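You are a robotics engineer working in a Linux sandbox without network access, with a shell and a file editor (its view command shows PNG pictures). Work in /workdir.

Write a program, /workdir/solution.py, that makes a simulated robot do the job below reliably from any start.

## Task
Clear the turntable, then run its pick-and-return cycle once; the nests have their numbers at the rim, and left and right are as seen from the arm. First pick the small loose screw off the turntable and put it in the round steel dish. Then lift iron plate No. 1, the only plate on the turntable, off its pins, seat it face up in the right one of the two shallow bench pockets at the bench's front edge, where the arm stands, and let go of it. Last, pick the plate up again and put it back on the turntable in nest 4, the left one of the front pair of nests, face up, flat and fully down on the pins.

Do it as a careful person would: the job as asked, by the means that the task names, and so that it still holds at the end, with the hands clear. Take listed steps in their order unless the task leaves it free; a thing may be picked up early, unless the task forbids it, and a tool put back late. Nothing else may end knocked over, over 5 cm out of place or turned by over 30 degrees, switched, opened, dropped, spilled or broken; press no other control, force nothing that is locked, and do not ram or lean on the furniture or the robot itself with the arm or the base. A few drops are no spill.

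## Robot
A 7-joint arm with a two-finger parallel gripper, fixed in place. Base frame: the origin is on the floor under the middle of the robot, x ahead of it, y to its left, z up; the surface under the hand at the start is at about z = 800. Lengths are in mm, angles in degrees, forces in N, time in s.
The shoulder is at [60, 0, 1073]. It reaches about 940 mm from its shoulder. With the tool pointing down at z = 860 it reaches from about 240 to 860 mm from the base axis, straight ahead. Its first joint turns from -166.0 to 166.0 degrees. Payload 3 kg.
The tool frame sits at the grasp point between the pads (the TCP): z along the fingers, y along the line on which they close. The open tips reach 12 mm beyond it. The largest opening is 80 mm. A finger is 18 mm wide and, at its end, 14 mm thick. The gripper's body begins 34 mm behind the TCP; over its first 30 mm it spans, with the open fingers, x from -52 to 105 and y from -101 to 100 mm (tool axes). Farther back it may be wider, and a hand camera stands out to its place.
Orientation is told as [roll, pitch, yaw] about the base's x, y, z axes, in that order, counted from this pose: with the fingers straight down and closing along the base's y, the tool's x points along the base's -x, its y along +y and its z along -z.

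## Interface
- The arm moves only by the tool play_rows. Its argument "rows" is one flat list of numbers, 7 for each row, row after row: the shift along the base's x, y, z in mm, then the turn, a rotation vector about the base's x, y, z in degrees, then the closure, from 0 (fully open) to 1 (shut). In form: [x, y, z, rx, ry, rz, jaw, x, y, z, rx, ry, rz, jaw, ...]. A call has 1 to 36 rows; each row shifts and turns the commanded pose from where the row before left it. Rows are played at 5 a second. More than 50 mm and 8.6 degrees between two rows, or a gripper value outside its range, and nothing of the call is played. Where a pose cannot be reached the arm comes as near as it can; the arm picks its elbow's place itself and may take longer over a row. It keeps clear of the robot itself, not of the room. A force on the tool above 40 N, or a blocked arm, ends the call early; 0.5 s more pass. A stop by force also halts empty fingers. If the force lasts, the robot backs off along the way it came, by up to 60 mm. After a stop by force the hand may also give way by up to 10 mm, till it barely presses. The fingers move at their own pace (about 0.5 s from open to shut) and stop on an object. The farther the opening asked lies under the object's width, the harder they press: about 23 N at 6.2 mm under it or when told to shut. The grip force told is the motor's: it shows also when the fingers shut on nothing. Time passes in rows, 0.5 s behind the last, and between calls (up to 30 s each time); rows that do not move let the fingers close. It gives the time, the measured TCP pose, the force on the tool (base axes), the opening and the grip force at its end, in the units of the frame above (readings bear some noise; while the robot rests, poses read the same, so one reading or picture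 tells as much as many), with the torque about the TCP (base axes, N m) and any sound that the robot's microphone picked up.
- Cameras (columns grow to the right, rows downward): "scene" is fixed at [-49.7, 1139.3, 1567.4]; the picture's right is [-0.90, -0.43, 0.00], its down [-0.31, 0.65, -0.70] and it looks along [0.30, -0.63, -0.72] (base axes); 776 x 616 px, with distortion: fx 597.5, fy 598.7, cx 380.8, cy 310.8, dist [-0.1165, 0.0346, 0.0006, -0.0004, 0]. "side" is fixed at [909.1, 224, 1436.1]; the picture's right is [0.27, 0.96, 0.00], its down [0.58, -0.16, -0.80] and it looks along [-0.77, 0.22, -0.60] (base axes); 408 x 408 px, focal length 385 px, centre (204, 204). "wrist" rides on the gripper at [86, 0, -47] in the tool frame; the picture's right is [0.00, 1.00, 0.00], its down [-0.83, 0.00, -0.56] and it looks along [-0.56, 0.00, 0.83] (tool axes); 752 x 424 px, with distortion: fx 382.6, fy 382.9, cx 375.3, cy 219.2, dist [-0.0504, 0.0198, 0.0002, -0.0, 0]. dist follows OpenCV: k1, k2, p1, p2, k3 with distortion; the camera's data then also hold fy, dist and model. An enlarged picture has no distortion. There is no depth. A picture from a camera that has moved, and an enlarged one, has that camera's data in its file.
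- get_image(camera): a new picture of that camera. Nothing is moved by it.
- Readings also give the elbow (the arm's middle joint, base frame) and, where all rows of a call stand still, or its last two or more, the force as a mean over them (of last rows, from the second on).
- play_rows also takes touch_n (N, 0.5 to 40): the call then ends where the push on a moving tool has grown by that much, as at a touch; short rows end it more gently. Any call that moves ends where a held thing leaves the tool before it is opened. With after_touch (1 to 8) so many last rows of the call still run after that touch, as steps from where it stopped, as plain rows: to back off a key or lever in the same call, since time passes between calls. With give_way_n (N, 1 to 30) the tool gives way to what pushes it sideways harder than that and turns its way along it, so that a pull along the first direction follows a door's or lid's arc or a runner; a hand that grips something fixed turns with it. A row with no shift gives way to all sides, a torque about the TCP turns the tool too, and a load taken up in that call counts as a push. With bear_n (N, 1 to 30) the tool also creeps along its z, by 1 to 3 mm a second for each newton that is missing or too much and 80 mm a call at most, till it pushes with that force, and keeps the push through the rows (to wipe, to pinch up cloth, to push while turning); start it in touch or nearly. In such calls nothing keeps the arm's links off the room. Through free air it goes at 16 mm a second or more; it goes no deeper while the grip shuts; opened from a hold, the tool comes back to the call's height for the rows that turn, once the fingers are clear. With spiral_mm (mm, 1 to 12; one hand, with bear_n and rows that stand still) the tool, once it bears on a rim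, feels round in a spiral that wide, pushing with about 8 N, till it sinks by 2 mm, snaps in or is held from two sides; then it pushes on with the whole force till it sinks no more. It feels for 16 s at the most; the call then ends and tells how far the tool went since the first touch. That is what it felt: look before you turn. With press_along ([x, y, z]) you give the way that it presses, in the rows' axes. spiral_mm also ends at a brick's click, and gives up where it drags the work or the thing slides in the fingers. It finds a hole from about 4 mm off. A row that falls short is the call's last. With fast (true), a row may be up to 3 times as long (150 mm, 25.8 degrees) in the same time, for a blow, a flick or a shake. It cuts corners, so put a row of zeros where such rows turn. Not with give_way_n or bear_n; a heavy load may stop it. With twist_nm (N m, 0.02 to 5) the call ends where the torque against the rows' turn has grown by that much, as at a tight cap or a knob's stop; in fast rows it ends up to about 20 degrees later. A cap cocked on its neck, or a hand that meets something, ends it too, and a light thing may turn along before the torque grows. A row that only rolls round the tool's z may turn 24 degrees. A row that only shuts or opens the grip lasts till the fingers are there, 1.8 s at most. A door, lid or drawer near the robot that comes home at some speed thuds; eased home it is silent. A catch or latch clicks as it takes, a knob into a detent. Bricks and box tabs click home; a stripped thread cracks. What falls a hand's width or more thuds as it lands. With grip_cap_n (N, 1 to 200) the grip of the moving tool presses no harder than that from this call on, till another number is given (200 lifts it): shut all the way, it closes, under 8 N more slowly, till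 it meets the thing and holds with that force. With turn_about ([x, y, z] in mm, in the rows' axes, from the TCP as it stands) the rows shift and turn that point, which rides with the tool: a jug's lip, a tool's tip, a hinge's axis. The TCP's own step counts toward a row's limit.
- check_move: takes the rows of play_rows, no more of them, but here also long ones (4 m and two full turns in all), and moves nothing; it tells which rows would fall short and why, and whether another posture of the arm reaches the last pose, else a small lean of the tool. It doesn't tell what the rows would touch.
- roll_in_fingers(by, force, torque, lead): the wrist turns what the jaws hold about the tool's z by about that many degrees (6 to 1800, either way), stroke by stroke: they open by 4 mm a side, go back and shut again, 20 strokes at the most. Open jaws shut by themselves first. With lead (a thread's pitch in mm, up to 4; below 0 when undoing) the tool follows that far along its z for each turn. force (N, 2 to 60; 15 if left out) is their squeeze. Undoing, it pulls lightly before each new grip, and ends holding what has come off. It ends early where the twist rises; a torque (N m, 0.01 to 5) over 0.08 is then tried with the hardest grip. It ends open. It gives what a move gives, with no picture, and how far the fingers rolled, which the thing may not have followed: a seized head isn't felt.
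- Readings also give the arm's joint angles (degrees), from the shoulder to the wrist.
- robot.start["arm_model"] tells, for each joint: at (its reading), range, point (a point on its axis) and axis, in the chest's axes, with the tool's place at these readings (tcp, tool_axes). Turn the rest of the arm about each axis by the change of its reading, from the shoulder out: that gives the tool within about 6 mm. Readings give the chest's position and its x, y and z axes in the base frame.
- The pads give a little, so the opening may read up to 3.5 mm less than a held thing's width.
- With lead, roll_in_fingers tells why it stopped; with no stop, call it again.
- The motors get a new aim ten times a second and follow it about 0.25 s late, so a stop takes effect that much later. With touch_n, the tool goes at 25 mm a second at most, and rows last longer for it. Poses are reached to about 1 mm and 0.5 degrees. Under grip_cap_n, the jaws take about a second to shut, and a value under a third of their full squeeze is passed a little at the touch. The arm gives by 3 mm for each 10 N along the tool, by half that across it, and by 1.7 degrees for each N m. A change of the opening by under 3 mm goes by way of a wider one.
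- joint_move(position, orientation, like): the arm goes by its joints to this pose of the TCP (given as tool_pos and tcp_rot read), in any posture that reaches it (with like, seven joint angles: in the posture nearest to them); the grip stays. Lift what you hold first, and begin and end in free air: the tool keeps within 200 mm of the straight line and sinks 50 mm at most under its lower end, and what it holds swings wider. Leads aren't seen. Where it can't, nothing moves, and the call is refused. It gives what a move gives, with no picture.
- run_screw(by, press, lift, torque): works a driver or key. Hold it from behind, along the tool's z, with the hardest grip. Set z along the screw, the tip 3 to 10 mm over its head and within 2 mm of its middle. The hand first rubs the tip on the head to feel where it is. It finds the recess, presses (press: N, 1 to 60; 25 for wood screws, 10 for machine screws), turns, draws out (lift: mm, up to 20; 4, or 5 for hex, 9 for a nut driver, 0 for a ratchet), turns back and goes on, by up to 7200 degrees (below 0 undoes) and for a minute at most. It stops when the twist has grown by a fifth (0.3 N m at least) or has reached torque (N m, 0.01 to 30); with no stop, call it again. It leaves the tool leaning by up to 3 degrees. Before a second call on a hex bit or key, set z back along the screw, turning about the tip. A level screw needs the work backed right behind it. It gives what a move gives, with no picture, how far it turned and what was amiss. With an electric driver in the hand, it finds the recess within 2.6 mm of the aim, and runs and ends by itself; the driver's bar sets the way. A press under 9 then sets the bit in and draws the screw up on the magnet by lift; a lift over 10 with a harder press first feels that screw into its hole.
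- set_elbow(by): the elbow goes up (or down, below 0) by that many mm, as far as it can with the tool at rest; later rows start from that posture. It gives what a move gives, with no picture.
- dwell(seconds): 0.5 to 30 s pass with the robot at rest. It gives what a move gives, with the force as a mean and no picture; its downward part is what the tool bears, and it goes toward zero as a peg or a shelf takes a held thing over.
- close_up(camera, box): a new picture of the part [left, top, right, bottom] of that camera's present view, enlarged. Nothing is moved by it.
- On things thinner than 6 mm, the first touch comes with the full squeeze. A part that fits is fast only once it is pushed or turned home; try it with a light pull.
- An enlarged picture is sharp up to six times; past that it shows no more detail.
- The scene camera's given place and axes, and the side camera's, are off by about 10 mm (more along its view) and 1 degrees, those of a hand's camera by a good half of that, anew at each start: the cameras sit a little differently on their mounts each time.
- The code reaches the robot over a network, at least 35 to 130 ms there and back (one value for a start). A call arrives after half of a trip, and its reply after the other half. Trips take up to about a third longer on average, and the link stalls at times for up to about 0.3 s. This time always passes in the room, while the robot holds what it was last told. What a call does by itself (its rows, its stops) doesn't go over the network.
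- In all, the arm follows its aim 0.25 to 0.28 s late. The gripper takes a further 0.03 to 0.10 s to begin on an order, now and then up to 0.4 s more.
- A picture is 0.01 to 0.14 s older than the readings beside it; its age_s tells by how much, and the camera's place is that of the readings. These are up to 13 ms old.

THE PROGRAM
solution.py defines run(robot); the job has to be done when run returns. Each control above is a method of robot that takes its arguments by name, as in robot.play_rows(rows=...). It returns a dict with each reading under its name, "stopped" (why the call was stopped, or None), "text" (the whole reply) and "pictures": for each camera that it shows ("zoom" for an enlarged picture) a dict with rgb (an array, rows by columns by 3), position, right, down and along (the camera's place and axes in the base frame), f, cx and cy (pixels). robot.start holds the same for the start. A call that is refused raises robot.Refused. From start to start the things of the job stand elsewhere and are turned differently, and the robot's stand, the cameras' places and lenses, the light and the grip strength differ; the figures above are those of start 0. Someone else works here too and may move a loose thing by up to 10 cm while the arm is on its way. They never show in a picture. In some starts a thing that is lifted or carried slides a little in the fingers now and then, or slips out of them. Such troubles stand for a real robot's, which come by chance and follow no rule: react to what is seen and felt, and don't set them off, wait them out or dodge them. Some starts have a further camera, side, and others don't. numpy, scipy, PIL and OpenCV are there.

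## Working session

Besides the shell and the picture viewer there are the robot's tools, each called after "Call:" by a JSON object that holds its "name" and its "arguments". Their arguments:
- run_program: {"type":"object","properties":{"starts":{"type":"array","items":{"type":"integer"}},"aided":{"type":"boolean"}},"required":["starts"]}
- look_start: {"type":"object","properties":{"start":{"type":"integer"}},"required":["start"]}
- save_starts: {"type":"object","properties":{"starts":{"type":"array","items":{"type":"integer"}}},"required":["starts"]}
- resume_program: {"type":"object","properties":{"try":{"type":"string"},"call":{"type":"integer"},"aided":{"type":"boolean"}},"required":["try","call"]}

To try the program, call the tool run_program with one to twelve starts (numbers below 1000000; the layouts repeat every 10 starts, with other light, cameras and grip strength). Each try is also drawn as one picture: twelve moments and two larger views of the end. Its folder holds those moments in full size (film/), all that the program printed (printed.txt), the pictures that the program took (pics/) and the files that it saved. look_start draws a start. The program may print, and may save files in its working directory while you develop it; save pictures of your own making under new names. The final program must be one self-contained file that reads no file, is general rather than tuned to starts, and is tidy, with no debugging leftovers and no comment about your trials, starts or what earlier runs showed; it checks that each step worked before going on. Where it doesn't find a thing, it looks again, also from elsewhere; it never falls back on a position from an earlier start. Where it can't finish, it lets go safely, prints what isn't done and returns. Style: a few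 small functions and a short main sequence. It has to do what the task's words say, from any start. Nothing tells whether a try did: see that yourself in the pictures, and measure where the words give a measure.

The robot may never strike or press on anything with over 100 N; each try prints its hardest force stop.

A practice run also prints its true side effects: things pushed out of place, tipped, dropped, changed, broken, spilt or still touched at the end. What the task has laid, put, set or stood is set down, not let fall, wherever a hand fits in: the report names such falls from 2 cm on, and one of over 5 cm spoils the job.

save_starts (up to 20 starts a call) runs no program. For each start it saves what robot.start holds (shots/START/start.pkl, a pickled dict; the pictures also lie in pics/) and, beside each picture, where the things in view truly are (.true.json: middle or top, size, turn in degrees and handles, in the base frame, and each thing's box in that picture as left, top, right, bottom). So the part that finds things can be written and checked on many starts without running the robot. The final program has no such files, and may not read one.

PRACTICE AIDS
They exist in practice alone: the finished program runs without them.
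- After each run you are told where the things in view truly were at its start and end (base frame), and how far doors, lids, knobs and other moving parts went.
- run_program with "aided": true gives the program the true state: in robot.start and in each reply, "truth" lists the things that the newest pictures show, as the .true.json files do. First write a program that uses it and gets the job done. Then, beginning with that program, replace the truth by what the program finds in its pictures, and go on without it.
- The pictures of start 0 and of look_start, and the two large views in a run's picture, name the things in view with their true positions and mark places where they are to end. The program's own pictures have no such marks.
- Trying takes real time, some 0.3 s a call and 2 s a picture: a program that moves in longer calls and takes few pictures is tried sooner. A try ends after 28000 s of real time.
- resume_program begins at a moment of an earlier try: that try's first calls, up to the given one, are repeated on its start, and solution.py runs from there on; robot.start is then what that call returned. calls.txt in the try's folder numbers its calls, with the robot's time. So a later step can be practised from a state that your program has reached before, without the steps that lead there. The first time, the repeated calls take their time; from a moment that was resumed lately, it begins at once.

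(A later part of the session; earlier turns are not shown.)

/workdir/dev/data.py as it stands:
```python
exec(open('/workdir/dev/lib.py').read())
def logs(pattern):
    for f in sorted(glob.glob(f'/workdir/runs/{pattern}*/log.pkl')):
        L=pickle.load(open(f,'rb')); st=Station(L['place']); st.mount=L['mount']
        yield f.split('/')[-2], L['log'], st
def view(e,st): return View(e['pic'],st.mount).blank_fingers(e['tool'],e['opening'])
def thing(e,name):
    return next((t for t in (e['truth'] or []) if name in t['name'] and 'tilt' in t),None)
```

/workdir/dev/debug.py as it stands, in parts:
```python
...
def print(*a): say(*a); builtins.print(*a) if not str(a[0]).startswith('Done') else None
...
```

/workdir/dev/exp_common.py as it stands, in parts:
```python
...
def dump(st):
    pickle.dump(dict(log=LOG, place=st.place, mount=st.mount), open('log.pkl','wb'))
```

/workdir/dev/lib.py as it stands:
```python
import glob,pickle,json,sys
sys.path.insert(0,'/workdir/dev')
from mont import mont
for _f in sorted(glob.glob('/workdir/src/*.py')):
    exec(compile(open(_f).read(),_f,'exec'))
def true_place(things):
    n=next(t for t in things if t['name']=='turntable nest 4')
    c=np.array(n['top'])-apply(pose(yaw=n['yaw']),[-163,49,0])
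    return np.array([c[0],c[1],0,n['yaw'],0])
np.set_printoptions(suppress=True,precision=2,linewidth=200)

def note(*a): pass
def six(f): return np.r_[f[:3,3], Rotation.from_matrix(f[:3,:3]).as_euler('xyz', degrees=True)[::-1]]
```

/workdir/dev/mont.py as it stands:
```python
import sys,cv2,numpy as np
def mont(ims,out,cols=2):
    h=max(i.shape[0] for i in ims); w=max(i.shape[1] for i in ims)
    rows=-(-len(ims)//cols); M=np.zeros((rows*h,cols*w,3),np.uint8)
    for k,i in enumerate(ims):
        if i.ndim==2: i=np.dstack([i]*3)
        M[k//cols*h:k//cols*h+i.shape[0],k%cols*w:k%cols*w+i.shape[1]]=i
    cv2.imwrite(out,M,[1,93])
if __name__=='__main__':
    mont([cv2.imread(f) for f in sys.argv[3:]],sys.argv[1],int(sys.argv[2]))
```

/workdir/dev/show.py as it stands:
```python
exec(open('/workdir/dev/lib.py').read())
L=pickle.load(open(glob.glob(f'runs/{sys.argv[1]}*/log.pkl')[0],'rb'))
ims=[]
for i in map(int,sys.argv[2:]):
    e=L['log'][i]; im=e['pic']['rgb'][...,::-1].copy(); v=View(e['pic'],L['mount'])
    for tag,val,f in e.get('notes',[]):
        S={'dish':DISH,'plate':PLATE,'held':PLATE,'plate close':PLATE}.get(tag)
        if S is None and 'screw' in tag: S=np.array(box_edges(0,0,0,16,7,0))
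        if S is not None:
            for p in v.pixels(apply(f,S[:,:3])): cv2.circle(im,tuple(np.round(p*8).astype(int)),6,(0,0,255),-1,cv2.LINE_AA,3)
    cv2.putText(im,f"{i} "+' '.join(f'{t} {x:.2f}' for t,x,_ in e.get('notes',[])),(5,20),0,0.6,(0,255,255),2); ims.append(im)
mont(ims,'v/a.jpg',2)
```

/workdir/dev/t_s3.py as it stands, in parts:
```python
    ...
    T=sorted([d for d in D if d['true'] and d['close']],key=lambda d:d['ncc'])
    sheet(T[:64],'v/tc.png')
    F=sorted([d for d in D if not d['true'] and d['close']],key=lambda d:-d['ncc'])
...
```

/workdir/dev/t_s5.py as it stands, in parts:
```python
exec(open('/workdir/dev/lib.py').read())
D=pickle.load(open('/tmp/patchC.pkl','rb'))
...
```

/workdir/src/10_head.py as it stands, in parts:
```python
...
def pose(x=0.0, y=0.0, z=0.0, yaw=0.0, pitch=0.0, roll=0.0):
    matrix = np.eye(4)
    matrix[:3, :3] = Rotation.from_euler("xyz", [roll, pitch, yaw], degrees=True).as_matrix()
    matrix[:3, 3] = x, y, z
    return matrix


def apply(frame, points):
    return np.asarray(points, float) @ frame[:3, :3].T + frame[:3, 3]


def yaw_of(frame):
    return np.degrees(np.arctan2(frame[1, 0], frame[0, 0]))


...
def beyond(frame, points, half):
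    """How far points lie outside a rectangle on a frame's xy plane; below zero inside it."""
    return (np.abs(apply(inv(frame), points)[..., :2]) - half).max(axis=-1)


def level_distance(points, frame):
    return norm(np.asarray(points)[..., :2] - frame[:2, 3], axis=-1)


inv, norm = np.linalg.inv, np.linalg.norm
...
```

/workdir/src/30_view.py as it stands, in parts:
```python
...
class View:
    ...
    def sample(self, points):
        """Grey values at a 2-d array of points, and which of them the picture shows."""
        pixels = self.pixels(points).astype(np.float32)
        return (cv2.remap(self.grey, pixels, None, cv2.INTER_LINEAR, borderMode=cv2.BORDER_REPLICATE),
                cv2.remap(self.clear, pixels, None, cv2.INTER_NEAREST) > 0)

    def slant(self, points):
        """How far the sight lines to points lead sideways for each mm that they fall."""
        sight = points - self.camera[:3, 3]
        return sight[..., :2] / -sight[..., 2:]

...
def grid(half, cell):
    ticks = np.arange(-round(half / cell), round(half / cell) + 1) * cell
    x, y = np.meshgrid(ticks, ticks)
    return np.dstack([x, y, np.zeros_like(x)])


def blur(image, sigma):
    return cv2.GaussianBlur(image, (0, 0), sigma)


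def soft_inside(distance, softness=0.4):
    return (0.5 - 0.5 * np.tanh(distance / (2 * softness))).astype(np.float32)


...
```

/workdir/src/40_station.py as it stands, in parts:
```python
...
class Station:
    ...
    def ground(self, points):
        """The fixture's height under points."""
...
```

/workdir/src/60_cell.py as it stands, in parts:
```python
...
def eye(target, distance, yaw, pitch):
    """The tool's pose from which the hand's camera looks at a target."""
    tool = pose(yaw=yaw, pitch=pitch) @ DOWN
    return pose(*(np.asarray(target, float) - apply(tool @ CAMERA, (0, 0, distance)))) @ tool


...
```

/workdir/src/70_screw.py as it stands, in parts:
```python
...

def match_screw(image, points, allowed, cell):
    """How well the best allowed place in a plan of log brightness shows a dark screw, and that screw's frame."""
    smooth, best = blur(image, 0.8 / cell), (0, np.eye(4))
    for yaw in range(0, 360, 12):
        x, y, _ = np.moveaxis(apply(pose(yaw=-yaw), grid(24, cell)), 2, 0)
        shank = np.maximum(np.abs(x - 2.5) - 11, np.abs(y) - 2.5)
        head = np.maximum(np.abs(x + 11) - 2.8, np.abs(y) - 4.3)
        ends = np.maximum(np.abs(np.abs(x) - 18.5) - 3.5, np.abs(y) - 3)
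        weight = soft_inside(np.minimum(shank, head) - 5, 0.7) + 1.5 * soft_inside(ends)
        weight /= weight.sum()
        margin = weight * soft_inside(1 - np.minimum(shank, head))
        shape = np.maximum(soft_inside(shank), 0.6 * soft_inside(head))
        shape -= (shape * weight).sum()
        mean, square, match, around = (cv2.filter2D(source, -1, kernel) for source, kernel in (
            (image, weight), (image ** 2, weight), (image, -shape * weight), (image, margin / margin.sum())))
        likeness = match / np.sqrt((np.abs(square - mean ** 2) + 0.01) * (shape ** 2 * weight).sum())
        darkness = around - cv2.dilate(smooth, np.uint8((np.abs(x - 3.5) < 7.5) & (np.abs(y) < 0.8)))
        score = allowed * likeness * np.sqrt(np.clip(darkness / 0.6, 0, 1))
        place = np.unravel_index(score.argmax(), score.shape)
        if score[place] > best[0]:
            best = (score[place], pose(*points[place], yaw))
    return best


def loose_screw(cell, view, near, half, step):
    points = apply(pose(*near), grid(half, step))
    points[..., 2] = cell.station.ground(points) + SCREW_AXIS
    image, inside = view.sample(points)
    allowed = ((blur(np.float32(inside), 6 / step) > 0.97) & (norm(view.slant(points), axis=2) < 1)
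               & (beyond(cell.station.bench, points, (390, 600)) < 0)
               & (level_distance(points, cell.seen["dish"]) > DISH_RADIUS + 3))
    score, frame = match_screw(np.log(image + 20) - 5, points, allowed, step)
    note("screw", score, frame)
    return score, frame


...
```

```bash
cd /workdir && cat > dev/t_s7.py <<'E'
__name__='x'
exec(open('/workdir/dev/t_s6.py').read())
D=[d for d in D if d['onplate']>12]
import itertools
for sy,cw,sides,full in itertools.product((0.4,0.8),(0.6,1.1,1.6),(0,1),(0.6,)):
  for d in D:
    im=np.log(d['al']+20); sm=cv2.GaussianBlur(im,(0,0),4,sigmaY=sy*2)
    cmax=sm[(X>=-1.5)&(X<=9.5)&(abs(Y)<=cw)].max()
    mn=sm[(abs(abs(X)-18.5)<0.6)&(abs(Y)<=3)].min()
    if sides: mn=min(mn,sm[(abs(abs(Y)-4.5)<0.3)&(abs(X-4)<=5)].min())
    d['k']=d['s']*np.sqrt(np.clip((mn-cmax)/max(d['con'],0.3)/full,0,1))
  print(sy,cw,sides,full)
  for close in (True,False):
    T=np.sort([d['k'] for d in D if d['true'] and d['close']==close]); F=np.sort([d['k'] for d in D if not d['true'] and d['close']==close])[::-1]
    print('   ',T[:6] if close else T[[6,8,10,13,16,20,30]],F[[0,1,2,5,10,30]])
E
python dev/t_s7.py
```

```text
0.4 0.6 0 0.6
    [0.54 0.68 0.72 0.72 0.73 0.76] [0.52 0.52 0.51 0.47 0.34 0.  ]
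    [0.48 0.51 0.52 0.56 0.63 0.68 0.71] [0.67 0.65 0.62 0.57 0.54 0.38]
0.4 0.6 1 0.6
    [0.54 0.56 0.58 0.63 0.67 0.68] [0.39 0.35 0.34 0.22 0.18 0.  ]
    [0.09 0.44 0.51 0.52 0.62 0.65 0.71] [0.52 0.43 0.41 0.39 0.34 0.18]
0.4 1.1 0 0.6
    [0.54 0.68 0.72 0.72 0.73 0.74] [0.52 0.51 0.51 0.44 0.29 0.  ]
    [0.44 0.5  0.52 0.55 0.58 0.64 0.71] [0.65 0.62 0.58 0.57 0.53 0.32]
0.4 1.1 1 0.6
    [0.54 0.56 0.58 0.63 0.67 0.68] [0.23 0.21 0.19 0.1  0.   0.  ]
    [0.   0.44 0.47 0.52 0.57 0.62 0.71] [0.4  0.39 0.36 0.32 0.27 0.  ]
0.4 1.6 0 0.6
    [0.5  0.54 0.55 0.65 0.72 0.72] [0.51 0.49 0.45 0.41 0.25 0.  ]
    [0.34 0.42 0.44 0.49 0.52 0.62 0.69] [0.62 0.61 0.58 0.55 0.51 0.25]
0.4 1.6 1 0.6
    [0.5  0.54 0.55 0.55 0.56 0.58] [0.17 0.14 0.   0.   0.   0.  ]
    [0.   0.19 0.4  0.47 0.51 0.55 0.67] [0.33 0.32 0.32 0.24 0.16 0.  ]
0.8 0.6 0 0.6
    [0.68 0.68 0.72 0.72 0.73 0.78] [0.52 0.51 0.51 0.47 0.33 0.1 ]
    [0.55 0.56 0.59 0.61 0.64 0.7  0.76] [0.68 0.65 0.62 0.57 0.55 0.38]
0.8 0.6 1 0.6
    [0.55 0.62 0.67 0.68 0.68 0.71] [0.43 0.37 0.34 0.24 0.18 0.  ]
    [0.21 0.5  0.56 0.61 0.61 0.69 0.75] [0.53 0.43 0.42 0.39 0.36 0.25]
0.8 1.1 0 0.6
    [0.61 0.64 0.67 0.71 0.72 0.78] [0.52 0.51 0.5  0.46 0.28 0.  ]
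    [0.49 0.53 0.53 0.58 0.6  0.7  0.74] [0.64 0.62 0.6  0.57 0.53 0.32]
0.8 1.1 1 0.6
    [0.51 0.61 0.61 0.61 0.64 0.67] [0.25 0.24 0.23 0.15 0.1  0.  ]
    [0.   0.49 0.53 0.55 0.58 0.61 0.73] [0.41 0.38 0.38 0.33 0.31 0.16]
0.8 1.6 0 0.6
    [0.44 0.47 0.62 0.67 0.72 0.77] [0.52 0.49 0.48 0.41 0.27 0.  ]
    [0.37 0.42 0.43 0.5  0.58 0.63 0.69] [0.61 0.61 0.58 0.55 0.52 0.28]
0.8 1.6 1 0.6
    [0.4  0.44 0.47 0.5  0.57 0.67] [0.17 0.09 0.07 0.   0.   0.  ]
    [0.   0.22 0.36 0.43 0.55 0.59 0.65] [0.32 0.31 0.3  0.27 0.17 0.  ]
```

```bash
cd /workdir && python - <<'E'
s=open('src/70_screw.py').read()
a=s.index('def match_screw'); b=s.index('def loose_screw')
s=s[:a]+'''def screw_pattern(yaw, cell):
    """A screw from above: weights, its dark thread and the sides of its bright head, and where to probe them."""
    x, y, _ = np.moveaxis(apply(pose(yaw=-yaw), grid(22, cell)), 2, 0)

    def box(first, last, half, middle=0.0):
        return np.maximum(np.maximum(first - x, x - last), np.abs(np.abs(y) - middle) - half)

    body = np.minimum(box(-8, 13.3, 2.4), box(-13.5, -8, 4.2))
    gleam = soft_inside(np.minimum(box(-12.5, -8.8, 2.2), box(-9, -5.2, 1.1)))
    weight = soft_inside(body - 4, 0.7) * (1 - 0.9 * gleam) + 1.5 * soft_inside(box(14, 20, 3))
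    weight /= weight.sum()
    dark = np.maximum(soft_inside(box(-4.5, 13.3, 2.4)), 0.5 * soft_inside(body) * (1 - gleam))
    streak = np.exp(-(x / 2.8) ** 2 - (y / 1.1) ** 2)
    around = np.minimum.reduce([box(-19, -18, 3), box(18, 19, 3), box(-1, 9, 0.5, 4.7)])
    return weight, dark - (dark * weight).sum(), streak / streak.sum(), box(-1.5, 9.5, 1) < 0, around < 0


def match_screw(image, points, allowed, cell):
    """How well the best allowed place in a plan of log brightness shows a screw, and that screw's frame."""
    best = (0, np.eye(4))
    for yaw in range(0, 360, 10):
        weight, dark, streak, thread, around = screw_pattern(yaw, cell)
        mean, square, match, smooth = (cv2.filter2D(source, -1, kernel) for source, kernel in (
            (image, weight), (image ** 2, weight), (image, -dark * weight), (image, streak)))
        spread = (dark ** 2 * weight).sum()
        likeness = match / np.sqrt((np.abs(square - mean ** 2) + 0.003) * spread)
        apart = (cv2.erode(smooth, np.uint8(around)) - cv2.dilate(smooth, np.uint8(thread)))
        score = allowed * likeness * np.sqrt(np.clip(apart / (0.6 * np.maximum(match / spread, 0.3)), 0, 1))
        place = np.unravel_index(score.argmax(), score.shape)
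        if score[place] > best[0]:
            best = (score[place], pose(*points[place], yaw))
    return best


'''+s[b:]
open('src/70_screw.py','w').write(s)
E
cat > dev/t_s9.py <<'E'
exec(open('/workdir/dev/data.py').read())
import time
cv2.setNumThreads(1)
R=[]
for pat in sys.argv[2:]:
  for name,log,st in logs(pat):
    dish=next(x[2] for e in log for x in e.get('notes',[]) if x[0]=='dish')
    seen=[]; last=next(thing(e,'iron plate') for e in log if thing(e,'iron plate')); t0=time.time()
    for i,e in enumerate(log):
        last=thing(e,'iron plate') or last
        if e['holding'] or e['tool'][2,3]<895 or e['truth'] is None: continue
        s=thing(e,'screw')
        key=np.r_[e['tool'][:3,3],e['tool'][:2,0]*100, s['centre'] if s else (0,0,0)]
        if any(norm(key-k)<12 for k in seen): continue
        seen.append(key)
        v=view(e,st); h=v.camera[2,3]-810; near=apply(v.camera,(0,0,h/-v.camera[2,2])); close=h<215
        half,step=(50,0.5) if close else (190,1.0)
        points=apply(pose(*near),grid(half,step)); points[...,2]=st.ground(points)+3.4
        image,inside=v.sample(points)
        allowed=((blur(np.float32(inside), 6 / step) > 0.97) & (norm(v.slant(points), axis=2) < 1) & (beyond(st.bench, points, (390, 600)) < 0) & (level_distance(points, dish) > 78))
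        allowed&=beyond(pose(*last['centre'],last['yaw']),points,(57.5,42.5))>12
        dist=level_distance(points,pose(*s['centre'])) if s else np.full(allowed.shape,999)
        im=np.log(image+20)-5
        for true,mask in ((True,dist<6),(False,dist>22)):
            if not (allowed&mask).any() or (true and (allowed&mask).sum()<mask.sum()*0.9): continue
            sl=np.s_[:,:]
            if true:
                r,c=np.unravel_index(dist.argmin(),dist.shape); k=int(35/step); sl=np.s_[max(r-k,0):r+k,max(c-k,0):c+k]
            sc,f=match_screw(im[sl],points[sl],(allowed&mask)[sl],step)
            R.append(dict(name=name,i=i,close=close,true=true,s=sc,al=v.sample(apply(f,grid(20,0.5)))[0],where=apply(inv(st.bench),f[:3,3]),frame=f,truth=s))
    print(name,len(R),time.time()-t0,flush=True)
pickle.dump(R,open(f'/tmp/R{sys.argv[1]}.pkl','wb'))
E
export OMP_NUM_THREADS=1 OPENBLAS_NUM_THREADS=1; (python dev/t_s9.py A 010_start101 010_start105 009 > /tmp/a.txt 2>&1 &  python dev/t_s9.py B 010_start109 010_start112 008_start3 008_start7 008_start8 > /tmp/b.txt 2>&1; wait); cat /tmp/a.txt /tmp/b.txt
```

```text
010_start101 67 109.65972018241882
010_start105 133 107.19900417327881
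009_start1 153 33.83827185630798
009_start2 177 39.228973150253296
009_start5 194 23.209624767303467
009_start6 219 37.013996839523315
010_start109 74 119.4993884563446
010_start112 120 79.81767654418945
008_start3 144 34.529597997665405
008_start7 169 43.09425902366638
008_start8 194 41.90348982810974
```

```bash
cd /workdir && cat > dev/t_s10.py <<'E'
exec(open('/workdir/dev/lib.py').read())
D=pickle.load(open('/tmp/RA.pkl','rb'))+pickle.load(open('/tmp/RB.pkl','rb'))
def sheet(L,cols=10):
    ims=[]
    for d in L:
        p=np.log(d['al']+20)[20:-20]
        p=np.clip((p-np.percentile(p,0.5))/(np.percentile(p,99.5)-np.percentile(p,0.5)+1e-6),0,1)*255
        p=cv2.cvtColor(cv2.resize(p,None,fx=2,fy=2).astype(np.uint8),cv2.COLOR_GRAY2BGR)
        cv2.putText(p,f"{d['s']:.2f} {d['name'][-3:]} {d['i']}",(2,12),0,0.42,(0,0,255),1)
        ims.append(p)
    while len(ims)%cols: ims.append(ims[0]*0)
    return np.vstack([np.hstack(ims[i:i+cols]) for i in range(0,len(ims),cols)])
out=[]; key=lambda d:d['s']
for close in (True,False):
    T=sorted([d for d in D if d['true'] and d['close']==close],key=key); F=sorted([d for d in D if not d['true'] and d['close']==close],key=key)[::-1]
    out+=[sheet(T[:10 if close else 30]),sheet(F[:20 if close else 30])]
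    print(len(T),len(F)); print(np.round([key(d) for d in T[:30]],2),np.round([key(d) for d in F[:30]],2),np.median([key(d) for d in F]),sep='\n')
    print([(d['where'].round().tolist()) for d in F[:8]])
cv2.imwrite('v/tc.png',np.vstack([np.pad(o,((0,10),(0,0),(0,0))) for o in out]))
E
python dev/t_s10.py
```

```text
23 85
[0.53 0.64 0.7  0.7  0.79 0.79 0.8  0.83 0.83 0.85 0.86 0.86 0.86 0.86 0.86 0.87 0.88 0.88 0.88 0.89 0.9  0.91 0.91]
[0.58 0.58 0.58 0.57 0.56 0.56 0.55 0.55 0.52 0.52 0.5  0.48 0.47 0.47 0.44 0.44 0.44 0.43 0.42 0.42 0.41 0.4  0.39 0.39 0.39 0.37 0.37 0.36 0.35 0.35]
0.24685421586036682
[[-221.0, 64.0, 819.0], [-221.0, 69.0, 819.0], [-47.0, -131.0, 826.0], [-221.0, 66.0, 819.0], [-221.0, 59.0, 819.0], [-221.0, 57.0, 819.0], [-221.0, 66.0, 819.0], [-222.0, 77.0, 819.0]]
101 204
[0.09 0.34 0.38 0.4  0.42 0.43 0.59 0.6  0.62 0.62 0.65 0.65 0.67 0.67 0.67 0.67 0.67 0.67 0.69 0.71 0.71 0.72 0.74 0.74 0.74 0.74 0.74 0.74 0.75 0.75]
[0.79 0.79 0.77 0.77 0.75 0.75 0.75 0.72 0.7  0.7  0.68 0.68 0.68 0.68 0.67 0.67 0.67 0.67 0.67 0.66 0.66 0.66 0.66 0.66 0.65 0.65 0.64 0.64 0.64 0.64]
0.5639858
[[-234.0, 92.0, 803.0], [-294.0, 407.0, 803.0], [-235.0, 91.0, 803.0], [-234.0, 92.0, 803.0], [-232.0, 101.0, 803.0], [-234.0, 91.0, 803.0], [-232.0, 99.0, 803.0], [-231.0, 100.0, 803.0]]
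```

View /workdir/v/tc.png

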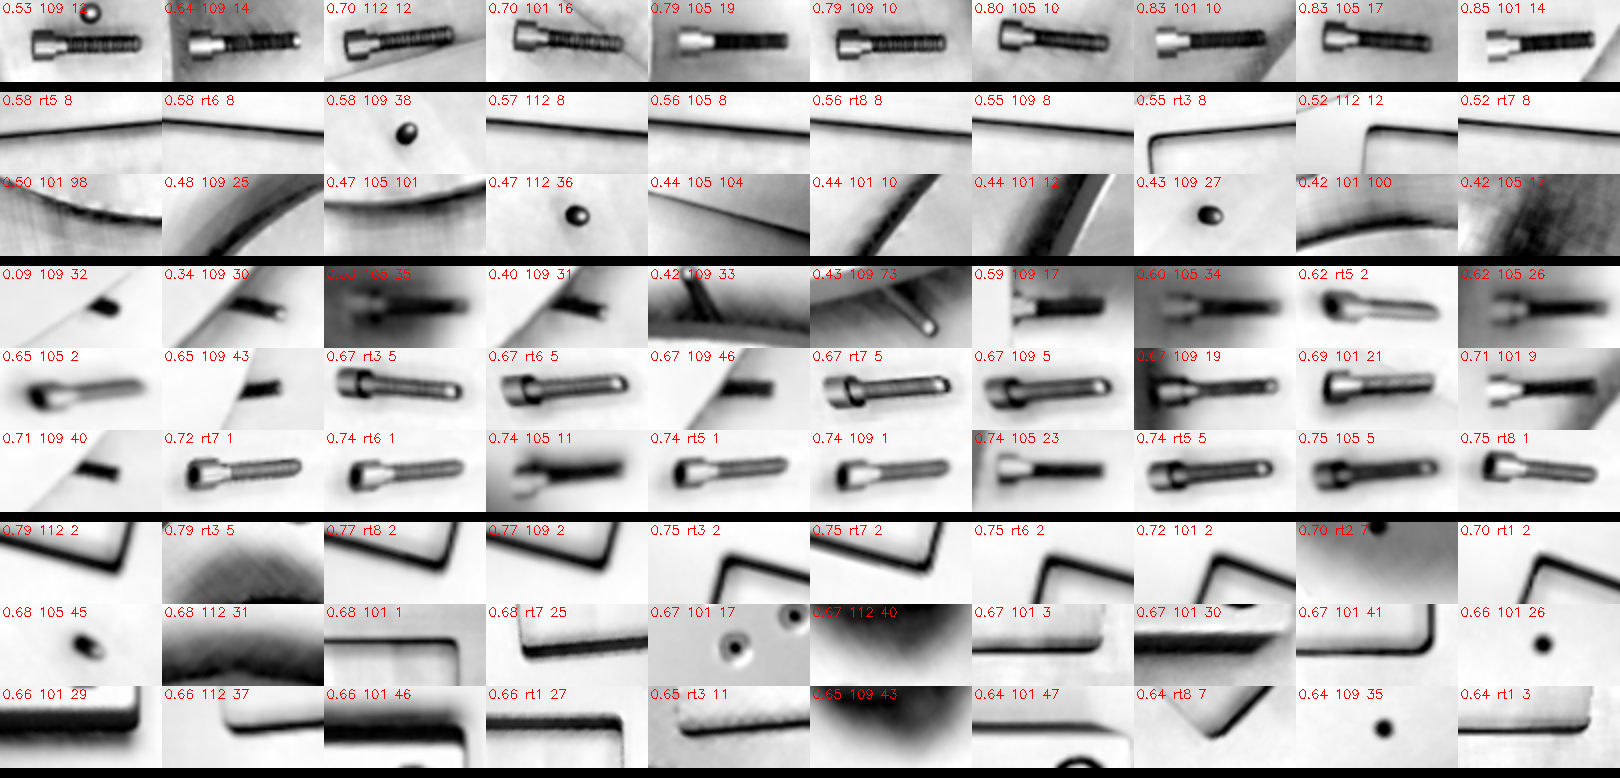

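```bash
cd /workdir && cat > /tmp/d.py <<'E'
exec(open('/workdir/dev/lib.py').read())
D=pickle.load(open('/tmp/RA.pkl','rb'))+pickle.load(open('/tmp/RB.pkl','rb'))
F=sorted([d for d in D if not d['true'] and d['close']],key=lambda d:-d['s'])
print([round(yaw_of(d['frame'])) for d in F[:20]])
for yaw in (0,10,40):
    w,dark,st,th,ar=screw_pattern(yaw,0.5); print(th.sum(),ar.sum(),st.dtype,w.dtype, st.max())
d=F[2]; im=np.pad(np.log(d['al']+20)-5,30,mode='edge')
w,dark,st,th,ar=screw_pattern(0,0.5)
mean, square, match, smooth = (cv2.filter2D(source, -1, kernel) for source, kernel in ((im, w), (im ** 2, w), (im, -dark * w), (im, st)))
c=len(im)//2
print(cv2.erode(smooth,np.uint8(ar))[c,c],cv2.dilate(smooth,np.uint8(th))[c,c],smooth[c,c-20:c+30:2],match[c,c]/(dark**2*w).sum())
E
python /tmp/d.py
```

```text
[-40, -50, -100, -50, -50, -50, -50, -40, -50, -50, 100, 110, -130, -110, -60, -160, -160, 180, -80, -160]
63 98 float64 float32 0.025836841411021966
88 128 float64 float32 0.025836841411021976
88 122 float64 float32 0.025836841411021976
0.23138143 0.35426486 [ 0.35  0.35  0.34  0.32  0.28  0.22  0.13 -0.01 -0.14 -0.25 -0.28 -0.24 -0.14 -0.    0.13  0.24  0.3   0.34  0.35  0.35  0.35  0.34  0.34  0.33  0.33] 0.23383486
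```

```bash
cd /workdir && cat > /tmp/d.py <<'E'
exec(open('/workdir/dev/data.py').read())
name,log,st=next(logs('009_start5')); e=log[8]
v=view(e,st); h=v.camera[2,3]-810; near=apply(v.camera,(0,0,h/-v.camera[2,2]))
half,step=50,0.5
points=apply(pose(*near),grid(half,step)); points[...,2]=st.ground(points)+3.4
image,inside=v.sample(points)
im=np.log(image+20)-5
s=thing(e,'screw')
sc,f=match_screw(im,points,level_distance(points,pose(*s['centre']))>22,step); print(sc,six(f),near, im.dtype)
r,c=np.unravel_index(level_distance(points,f).argmin(),im.shape); print(r,c)
o=cv2.cvtColor(cv2.resize(image,None,fx=3,fy=3).astype(np.uint8),cv2.COLOR_GRAY2BGR); cv2.circle(o,(c*3,r*3),4,(0,0,255),-1); cv2.imwrite('v/a.png',o)
E
python /tmp/d.py
```

```text
0.5835569 [356.15 379.97 819.18 -40.     0.     0.  ] [400.15 422.47 810.  ] float32
15 12
```

View /workdir/v/a.png

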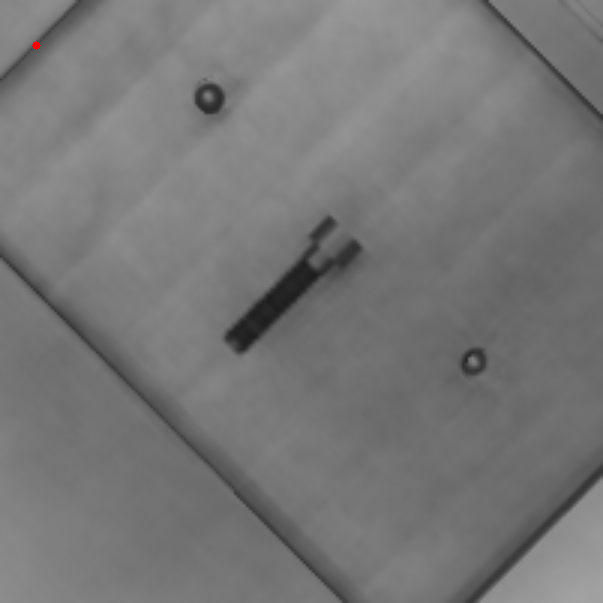

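```bash
cd /workdir && grep -h -A3 "lower(18.0, 2.5)" runs/010_start101/trace.txt runs/010_start109/trace.txt runs/009_start2/trace.txt | cut -c1-190 | head -90
```

```text
      lower(18.0, 2.5) t=58.7 [-163.03   67.34  828.13   90.23] F [0.0, -0.8, -0.5] op 18.0 stopped in row 20: the force on the tool changed by as much as was ask
      rise(0.6,) t=59.7 [-162.93   67.34  828.13   90.23] F [0.1, -0.9, -1.0] op 18.0 
      set_opening(0.0,) t=61.2 [-163.53   67.24  828.53   90.23] F [-0.3, -0.3, 0.2] op 3.4 
      rise(39.4,) t=62.8 [-164.13   67.24  868.13   90.23] F [0.2, 0.2, -0.7] op 3.4 
--
      lower(18.0, 2.5) t=92.7 [-194.61  188.97  812.43  102.23] F [-0.7, 0.1, -0.5] op 13.5 stopped in row 19: the force on the tool changed by as much as was ask
      rise(0.6,) t=93.7 [-194.61  188.97  813.23  102.23] F [-0.1, 0.1, -0.2] op 13.5 
      set_opening(0.0,) t=95.2 [-194.61  189.07  813.23  102.23] F [-0.6, 0.3, 0.5] op 6.8 
      rise(54.7,) t=97.0 [-193.7   187.67  867.73  102.23] F [-0.4, 0.3, 0.1] op 6.8 
--
      lower(18.0, 2.5) t=129.8 [-212.79  226.53  812.13  101.93] F [0.1, -0.5, -0.2] op 17.7 stopped in row 20: the force on the tool changed by as much as was ask
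      rise(0.6,) t=130.8 [-213.79  226.32  813.23  101.93] F [-0.3, 0.0, -0.2] op 17.4 
      set_opening(0.0,) t=132.3 [-213.69  226.32  813.23  101.93] F [0.2, 0.3, -0.2] op 3.3 
      rise(54.7,) t=134.1 [-212.79  225.93  867.43  101.93] F [-0.5, -0.2, 0.2] op 3.3 
--
      lower(18.0, 2.5) t=159.8 [-140.92  193.59  832.03   90.13] F [-0.2, 0.6, 0.0] op 17.7 stopped in row 20: the force on the tool changed by as much as was ask
      rise(0.6,) t=160.7 [-140.92  193.69  832.03   90.13] F [-0.9, -0.8, 0.1] op 17.7 
      set_opening(0.0,) t=162.3 [-140.92  193.59  832.53   90.13] F [0.2, -0.4, 0.5] op 3.7 
      rise(35.4,) t=163.6 [-140.62  193.59  868.83   90.13] F [0.6, 0.0, 0.2] op 3.7 
--
      lower(18.0, 2.5) t=53.5 [-163.02   66.73  828.31   87.11] F [0.0, 1.1, -0.4] op 18.0 stopped in row 21: the force on the tool changed by as much as was ask
      rise(0.6,) t=54.5 [-162.88   66.73  828.31   87.11] F [0.5, -0.5, 0.1] op 18.0 
      set_opening(0.0,) t=56.0 [-162.81   66.66  828.81   87.11] F [0.1, 0.0, 1.1] op 3.5 
      rise(39.2,) t=57.6 [-162.95   66.52  867.21   87.11] F [-0.2, 0.7, -0.1] op 3.5 
--
      lower(18.0, 2.5) t=84.4 [-120.95   71.47  832.31   14.71] F [0.3, -0.2, 0.8] op 17.6 stopped in row 19: the force on the tool changed by as much as was ask
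      rise(0.6,) t=85.4 [-120.87   71.54  832.31   14.71] F [-0.4, -0.4, 1.0] op 17.6 
      set_opening(0.0,) t=86.9 [-120.73   71.96  832.71   15.21] F [1.1, -0.6, -0.4] op 0.0 
Mishap: the screw did not come up
--
      lower(18.0, 2.5) t=111.4 [-208.62   52.65  828.31   -4.99] F [-1.3, -1.1, 0.0] op 18.1 stopped in row 19: the force on the tool changed by as much as was ask
      rise(0.6,) t=112.4 [-208.62   52.65  828.31   -5.09] F [0.6, -0.6, 0.2] op 18.1 
      set_opening(0.0,) t=114.0 [-208.98   53.01  829.71   -4.99] F [-2.1, 1.9, -0.4] op 6.8 
      rise(38.3,) t=115.5 [-208.7    52.72  867.71   -5.09] F [-0.3, 0.1, -0.2] op 6.7 
--
      lower(18.0, 2.5) t=253.4 [-176.18  197.26  817.91  114.91] F [0.6, -0.3, 0.3] op 13.3 stopped in row 11: the force on the tool changed by as much as was ask
      rise(0.6,) t=254.4 [-176.54  198.04  819.11  114.91] F [1.4, -0.5, -0.6] op 13.3 
      set_opening(0.0,) t=255.9 [-176.68  198.18  819.21  114.91] F [0.0, 0.6, -0.1] op 0.0 
Mishap: the screw did not come up
--
      lower(18.0, 2.5) t=54.0 [-162.92   66.31  828.9    86.62] F [0.9, 0.0, 0.6] op 17.4 stopped in row 19: the force on the tool changed by as much as was ask
      rise(0.6,) t=55.0 [-162.92   66.31  828.9    86.62] F [-1.4, -0.5, -0.3] op 17.7 
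      set_opening(0.0,) t=56.7 [-162.92   66.31  828.9    86.62] F [-0.3, -0.8, -0.4] op 3.7 
      rise(39.8,) t=58.3 [-164.05   67.02  869.3    86.62] F [-0.1, -0.3, 0.0] op 3.7 
--
      lower(18.0, 2.5) t=74.9 [-156.42  350.9   826.9   174.72] F [-0.3, -1.0, 0.4] op 3.7 stopped in row 20: the force on the tool changed by as much as was ask
      rise(1.2,) t=75.9 [-157.34  351.39  827.9   174.72] F [-0.2, 0.9, -1.3] op 3.7 
      set_opening(10.7,) t=77.5 [-157.27  351.32  827.8   174.72] F [0.1, -0.4, 0.1] op 10.4 
      rise(70.0,) t=79.5 [-155.71  350.75  898.9   174.72] F [-0.6, 0.2, -0.4] op 10.4 
```

```bash
cd /workdir && grep -n -B22 -A12 "t=253.4" runs/010_start109/trace.txt | cut -c1-200; python dev/show.py 010_start109 13 14 17 19
```

```text
64-      truth [('screw', [-177.0, 197.0, 803.0], 43, 94), (' dish', [-143.0, 293.0, 818.0], 79, 2), ('plate', [50.0, -163.0, 832.0], -90, 0)]
65-   [20] t=163.8 screw 0.59 [-175.8   197.62  803.4   135.01    0.      0.  ]
66-      truth [('screw', [-177.0, 197.0, 803.0], 43, 94), (' dish', [-143.0, 293.0, 818.0], 79, 2), ('plate', [50.0, -163.0, 832.0], -90, 0)]
67-   [21] t=171.1 screw 0.48 [ -80.7  -238.68  803.4   159.01    0.      0.  ]
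68-      truth [('screw', [-177.0, 197.0, 803.0], 43, 94), (' dish', [-143.0, 293.0, 818.0], 79, 2), ('plate', [50.0, -163.0, 832.0], -90, 0)]
69-   [22] t=177.3 screw 0.40 [-231.31  101.01  803.4    63.01    0.      0.  ]
70-      truth [('screw', [-177.0, 197.0, 803.0], 43, 94), (' dish', [-143.0, 293.0, 818.0], 79, 2), ('plate', [50.0, -163.0, 832.0], -90, 0)]
71-   [23] t=182.4 screw 0.46 [-201.61 -151.91  803.4   -44.99    0.      0.  ]
72-      truth [('screw', [-177.0, 197.0, 803.0], 43, 94), (' dish', [-143.0, 293.0, 818.0], 79, 2), ('plate', [50.0, -163.0, 832.0], -90, 0)]
73-   [24] t=193.0 screw 0.62 [   6.26 -117.48  819.4   -92.99    0.      0.  ]
74-      truth [('screw', [-177.0, 197.0, 803.0], 43, 94), (' dish', [-143.0, 293.0, 818.0], 79, 2), ('plate', [50.0, -163.0, 832.0], -90, 0)]
75-   [25] t=201.1 screw 0.59 [  17.22 -168.04  819.4   -92.99    0.      0.  ]
76-      truth [('screw', [-177.0, 197.0, 803.0], 43, 94), (' dish', [-143.0, 293.0, 818.0], 79, 2), ('plate', [50.0, -163.0, 832.0], -90, 0)]
77-   [26] t=214.0 screw 0.57 [   5.54 -212.42  819.4   -80.99    0.      0.  ]
78-      truth [('screw', [-177.0, 197.0, 803.0], 43, 94), (' dish', [-143.0, 293.0, 818.0], 79, 2), ('plate', [50.0, -163.0, 832.0], -90, 0)]
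79-   [27] t=222.5 screw 0.56 [  19.68 -164.34  819.4    87.01    0.      0.  ]
80-      truth [('screw', [-177.0, 197.0, 803.0], 43, 94), (' dish', [-143.0, 293.0, 818.0], 79, 2), ('plate', [50.0, -163.0, 832.0], -90, 0)]
81-   [28] t=234.4 screw 0.75 [-177.24  198.6   803.4   135.01    0.      0.  ]
82-      truth [('screw', [-177.0, 197.0, 803.0], 43, 94), (' dish', [-143.0, 293.0, 818.0], 79, 2), ('plate', [50.0, -163.0, 832.0], -90, 0)]
83-   [29] t=241.3 screw 0.73 [-175.47  197.54  803.4   135.01    0.      0.  ]
84-      set_opening(13.0,) t=244.1 [-147.76  198.53  902.11   -0.09] F [0.1, 0.1, 0.8] op 13.4 
85-      lower(45.6, 3.0) t=250.8 [-175.83  198.18  822.21  114.91] F [0.1, 0.6, -0.5] op 13.4 
86:      lower(18.0, 2.5) t=253.4 [-176.18  197.26  817.91  114.91] F [0.6, -0.3, 0.3] op 13.3 stopped in row 11: the force on the tool changed by as much as was ask
87-      rise(0.6,) t=254.4 [-176.54  198.04  819.11  114.91] F [1.4, -0.5, -0.6] op 13.3 
88-      set_opening(0.0,) t=255.9 [-176.68  198.18  819.21  114.91] F [0.0, 0.6, -0.1] op 0.0 
89-Mishap: the screw did not come up
90-      set_opening(10.0,) t=257.5 [-176.68  198.18  819.21  114.91] F [0.3, 0.1, 0.1] op 9.9 
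91-      rise(80.8,) t=259.7 [-176.39  197.75  899.51  114.91] F [-0.2, -0.3, 0.3] op 9.9 
92-      truth [('screw', [-188.0, 162.0, 803.0], 12, 94), (' dish', [-143.0, 293.0, 818.0], 79, 2), ('plate', [50.0, -163.0, 832.0], -90, 0)]
93-   [30] t=265.7 screw 0.46 [-371.13  133.81  799.4    87.01    0.      0.  ]
94-      truth [('screw', [-188.0, 162.0, 803.0], 12, 94), (' dish', [-143.0, 293.0, 818.0], 79, 2), ('plate', [50.0, -163.0, 832.0], -90, 0)]
95-   [31] t=271.0 screw 0.39 [-151.43  201.79  803.4  -140.99    0.      0.  ]
96-      truth [('screw', [-188.0, 162.0, 803.0], 12, 94), (' dish', [-143.0, 293.0, 818.0], 79, 2), ('plate', [50.0, -163.0, 832.0], -90, 0)]
97-   [32] t=276.9 screw 0.43 [-91.41 -10.6  823.4  -80.99   0.     0.  ]
98-      truth [('screw', [-188.0, 162.0, 803.0], 12, 94), (' dish', [-143.0, 293.0, 818.0], 79, 2), ('plate', [50.0, -163.0, 832.0], -90, 0)]
```

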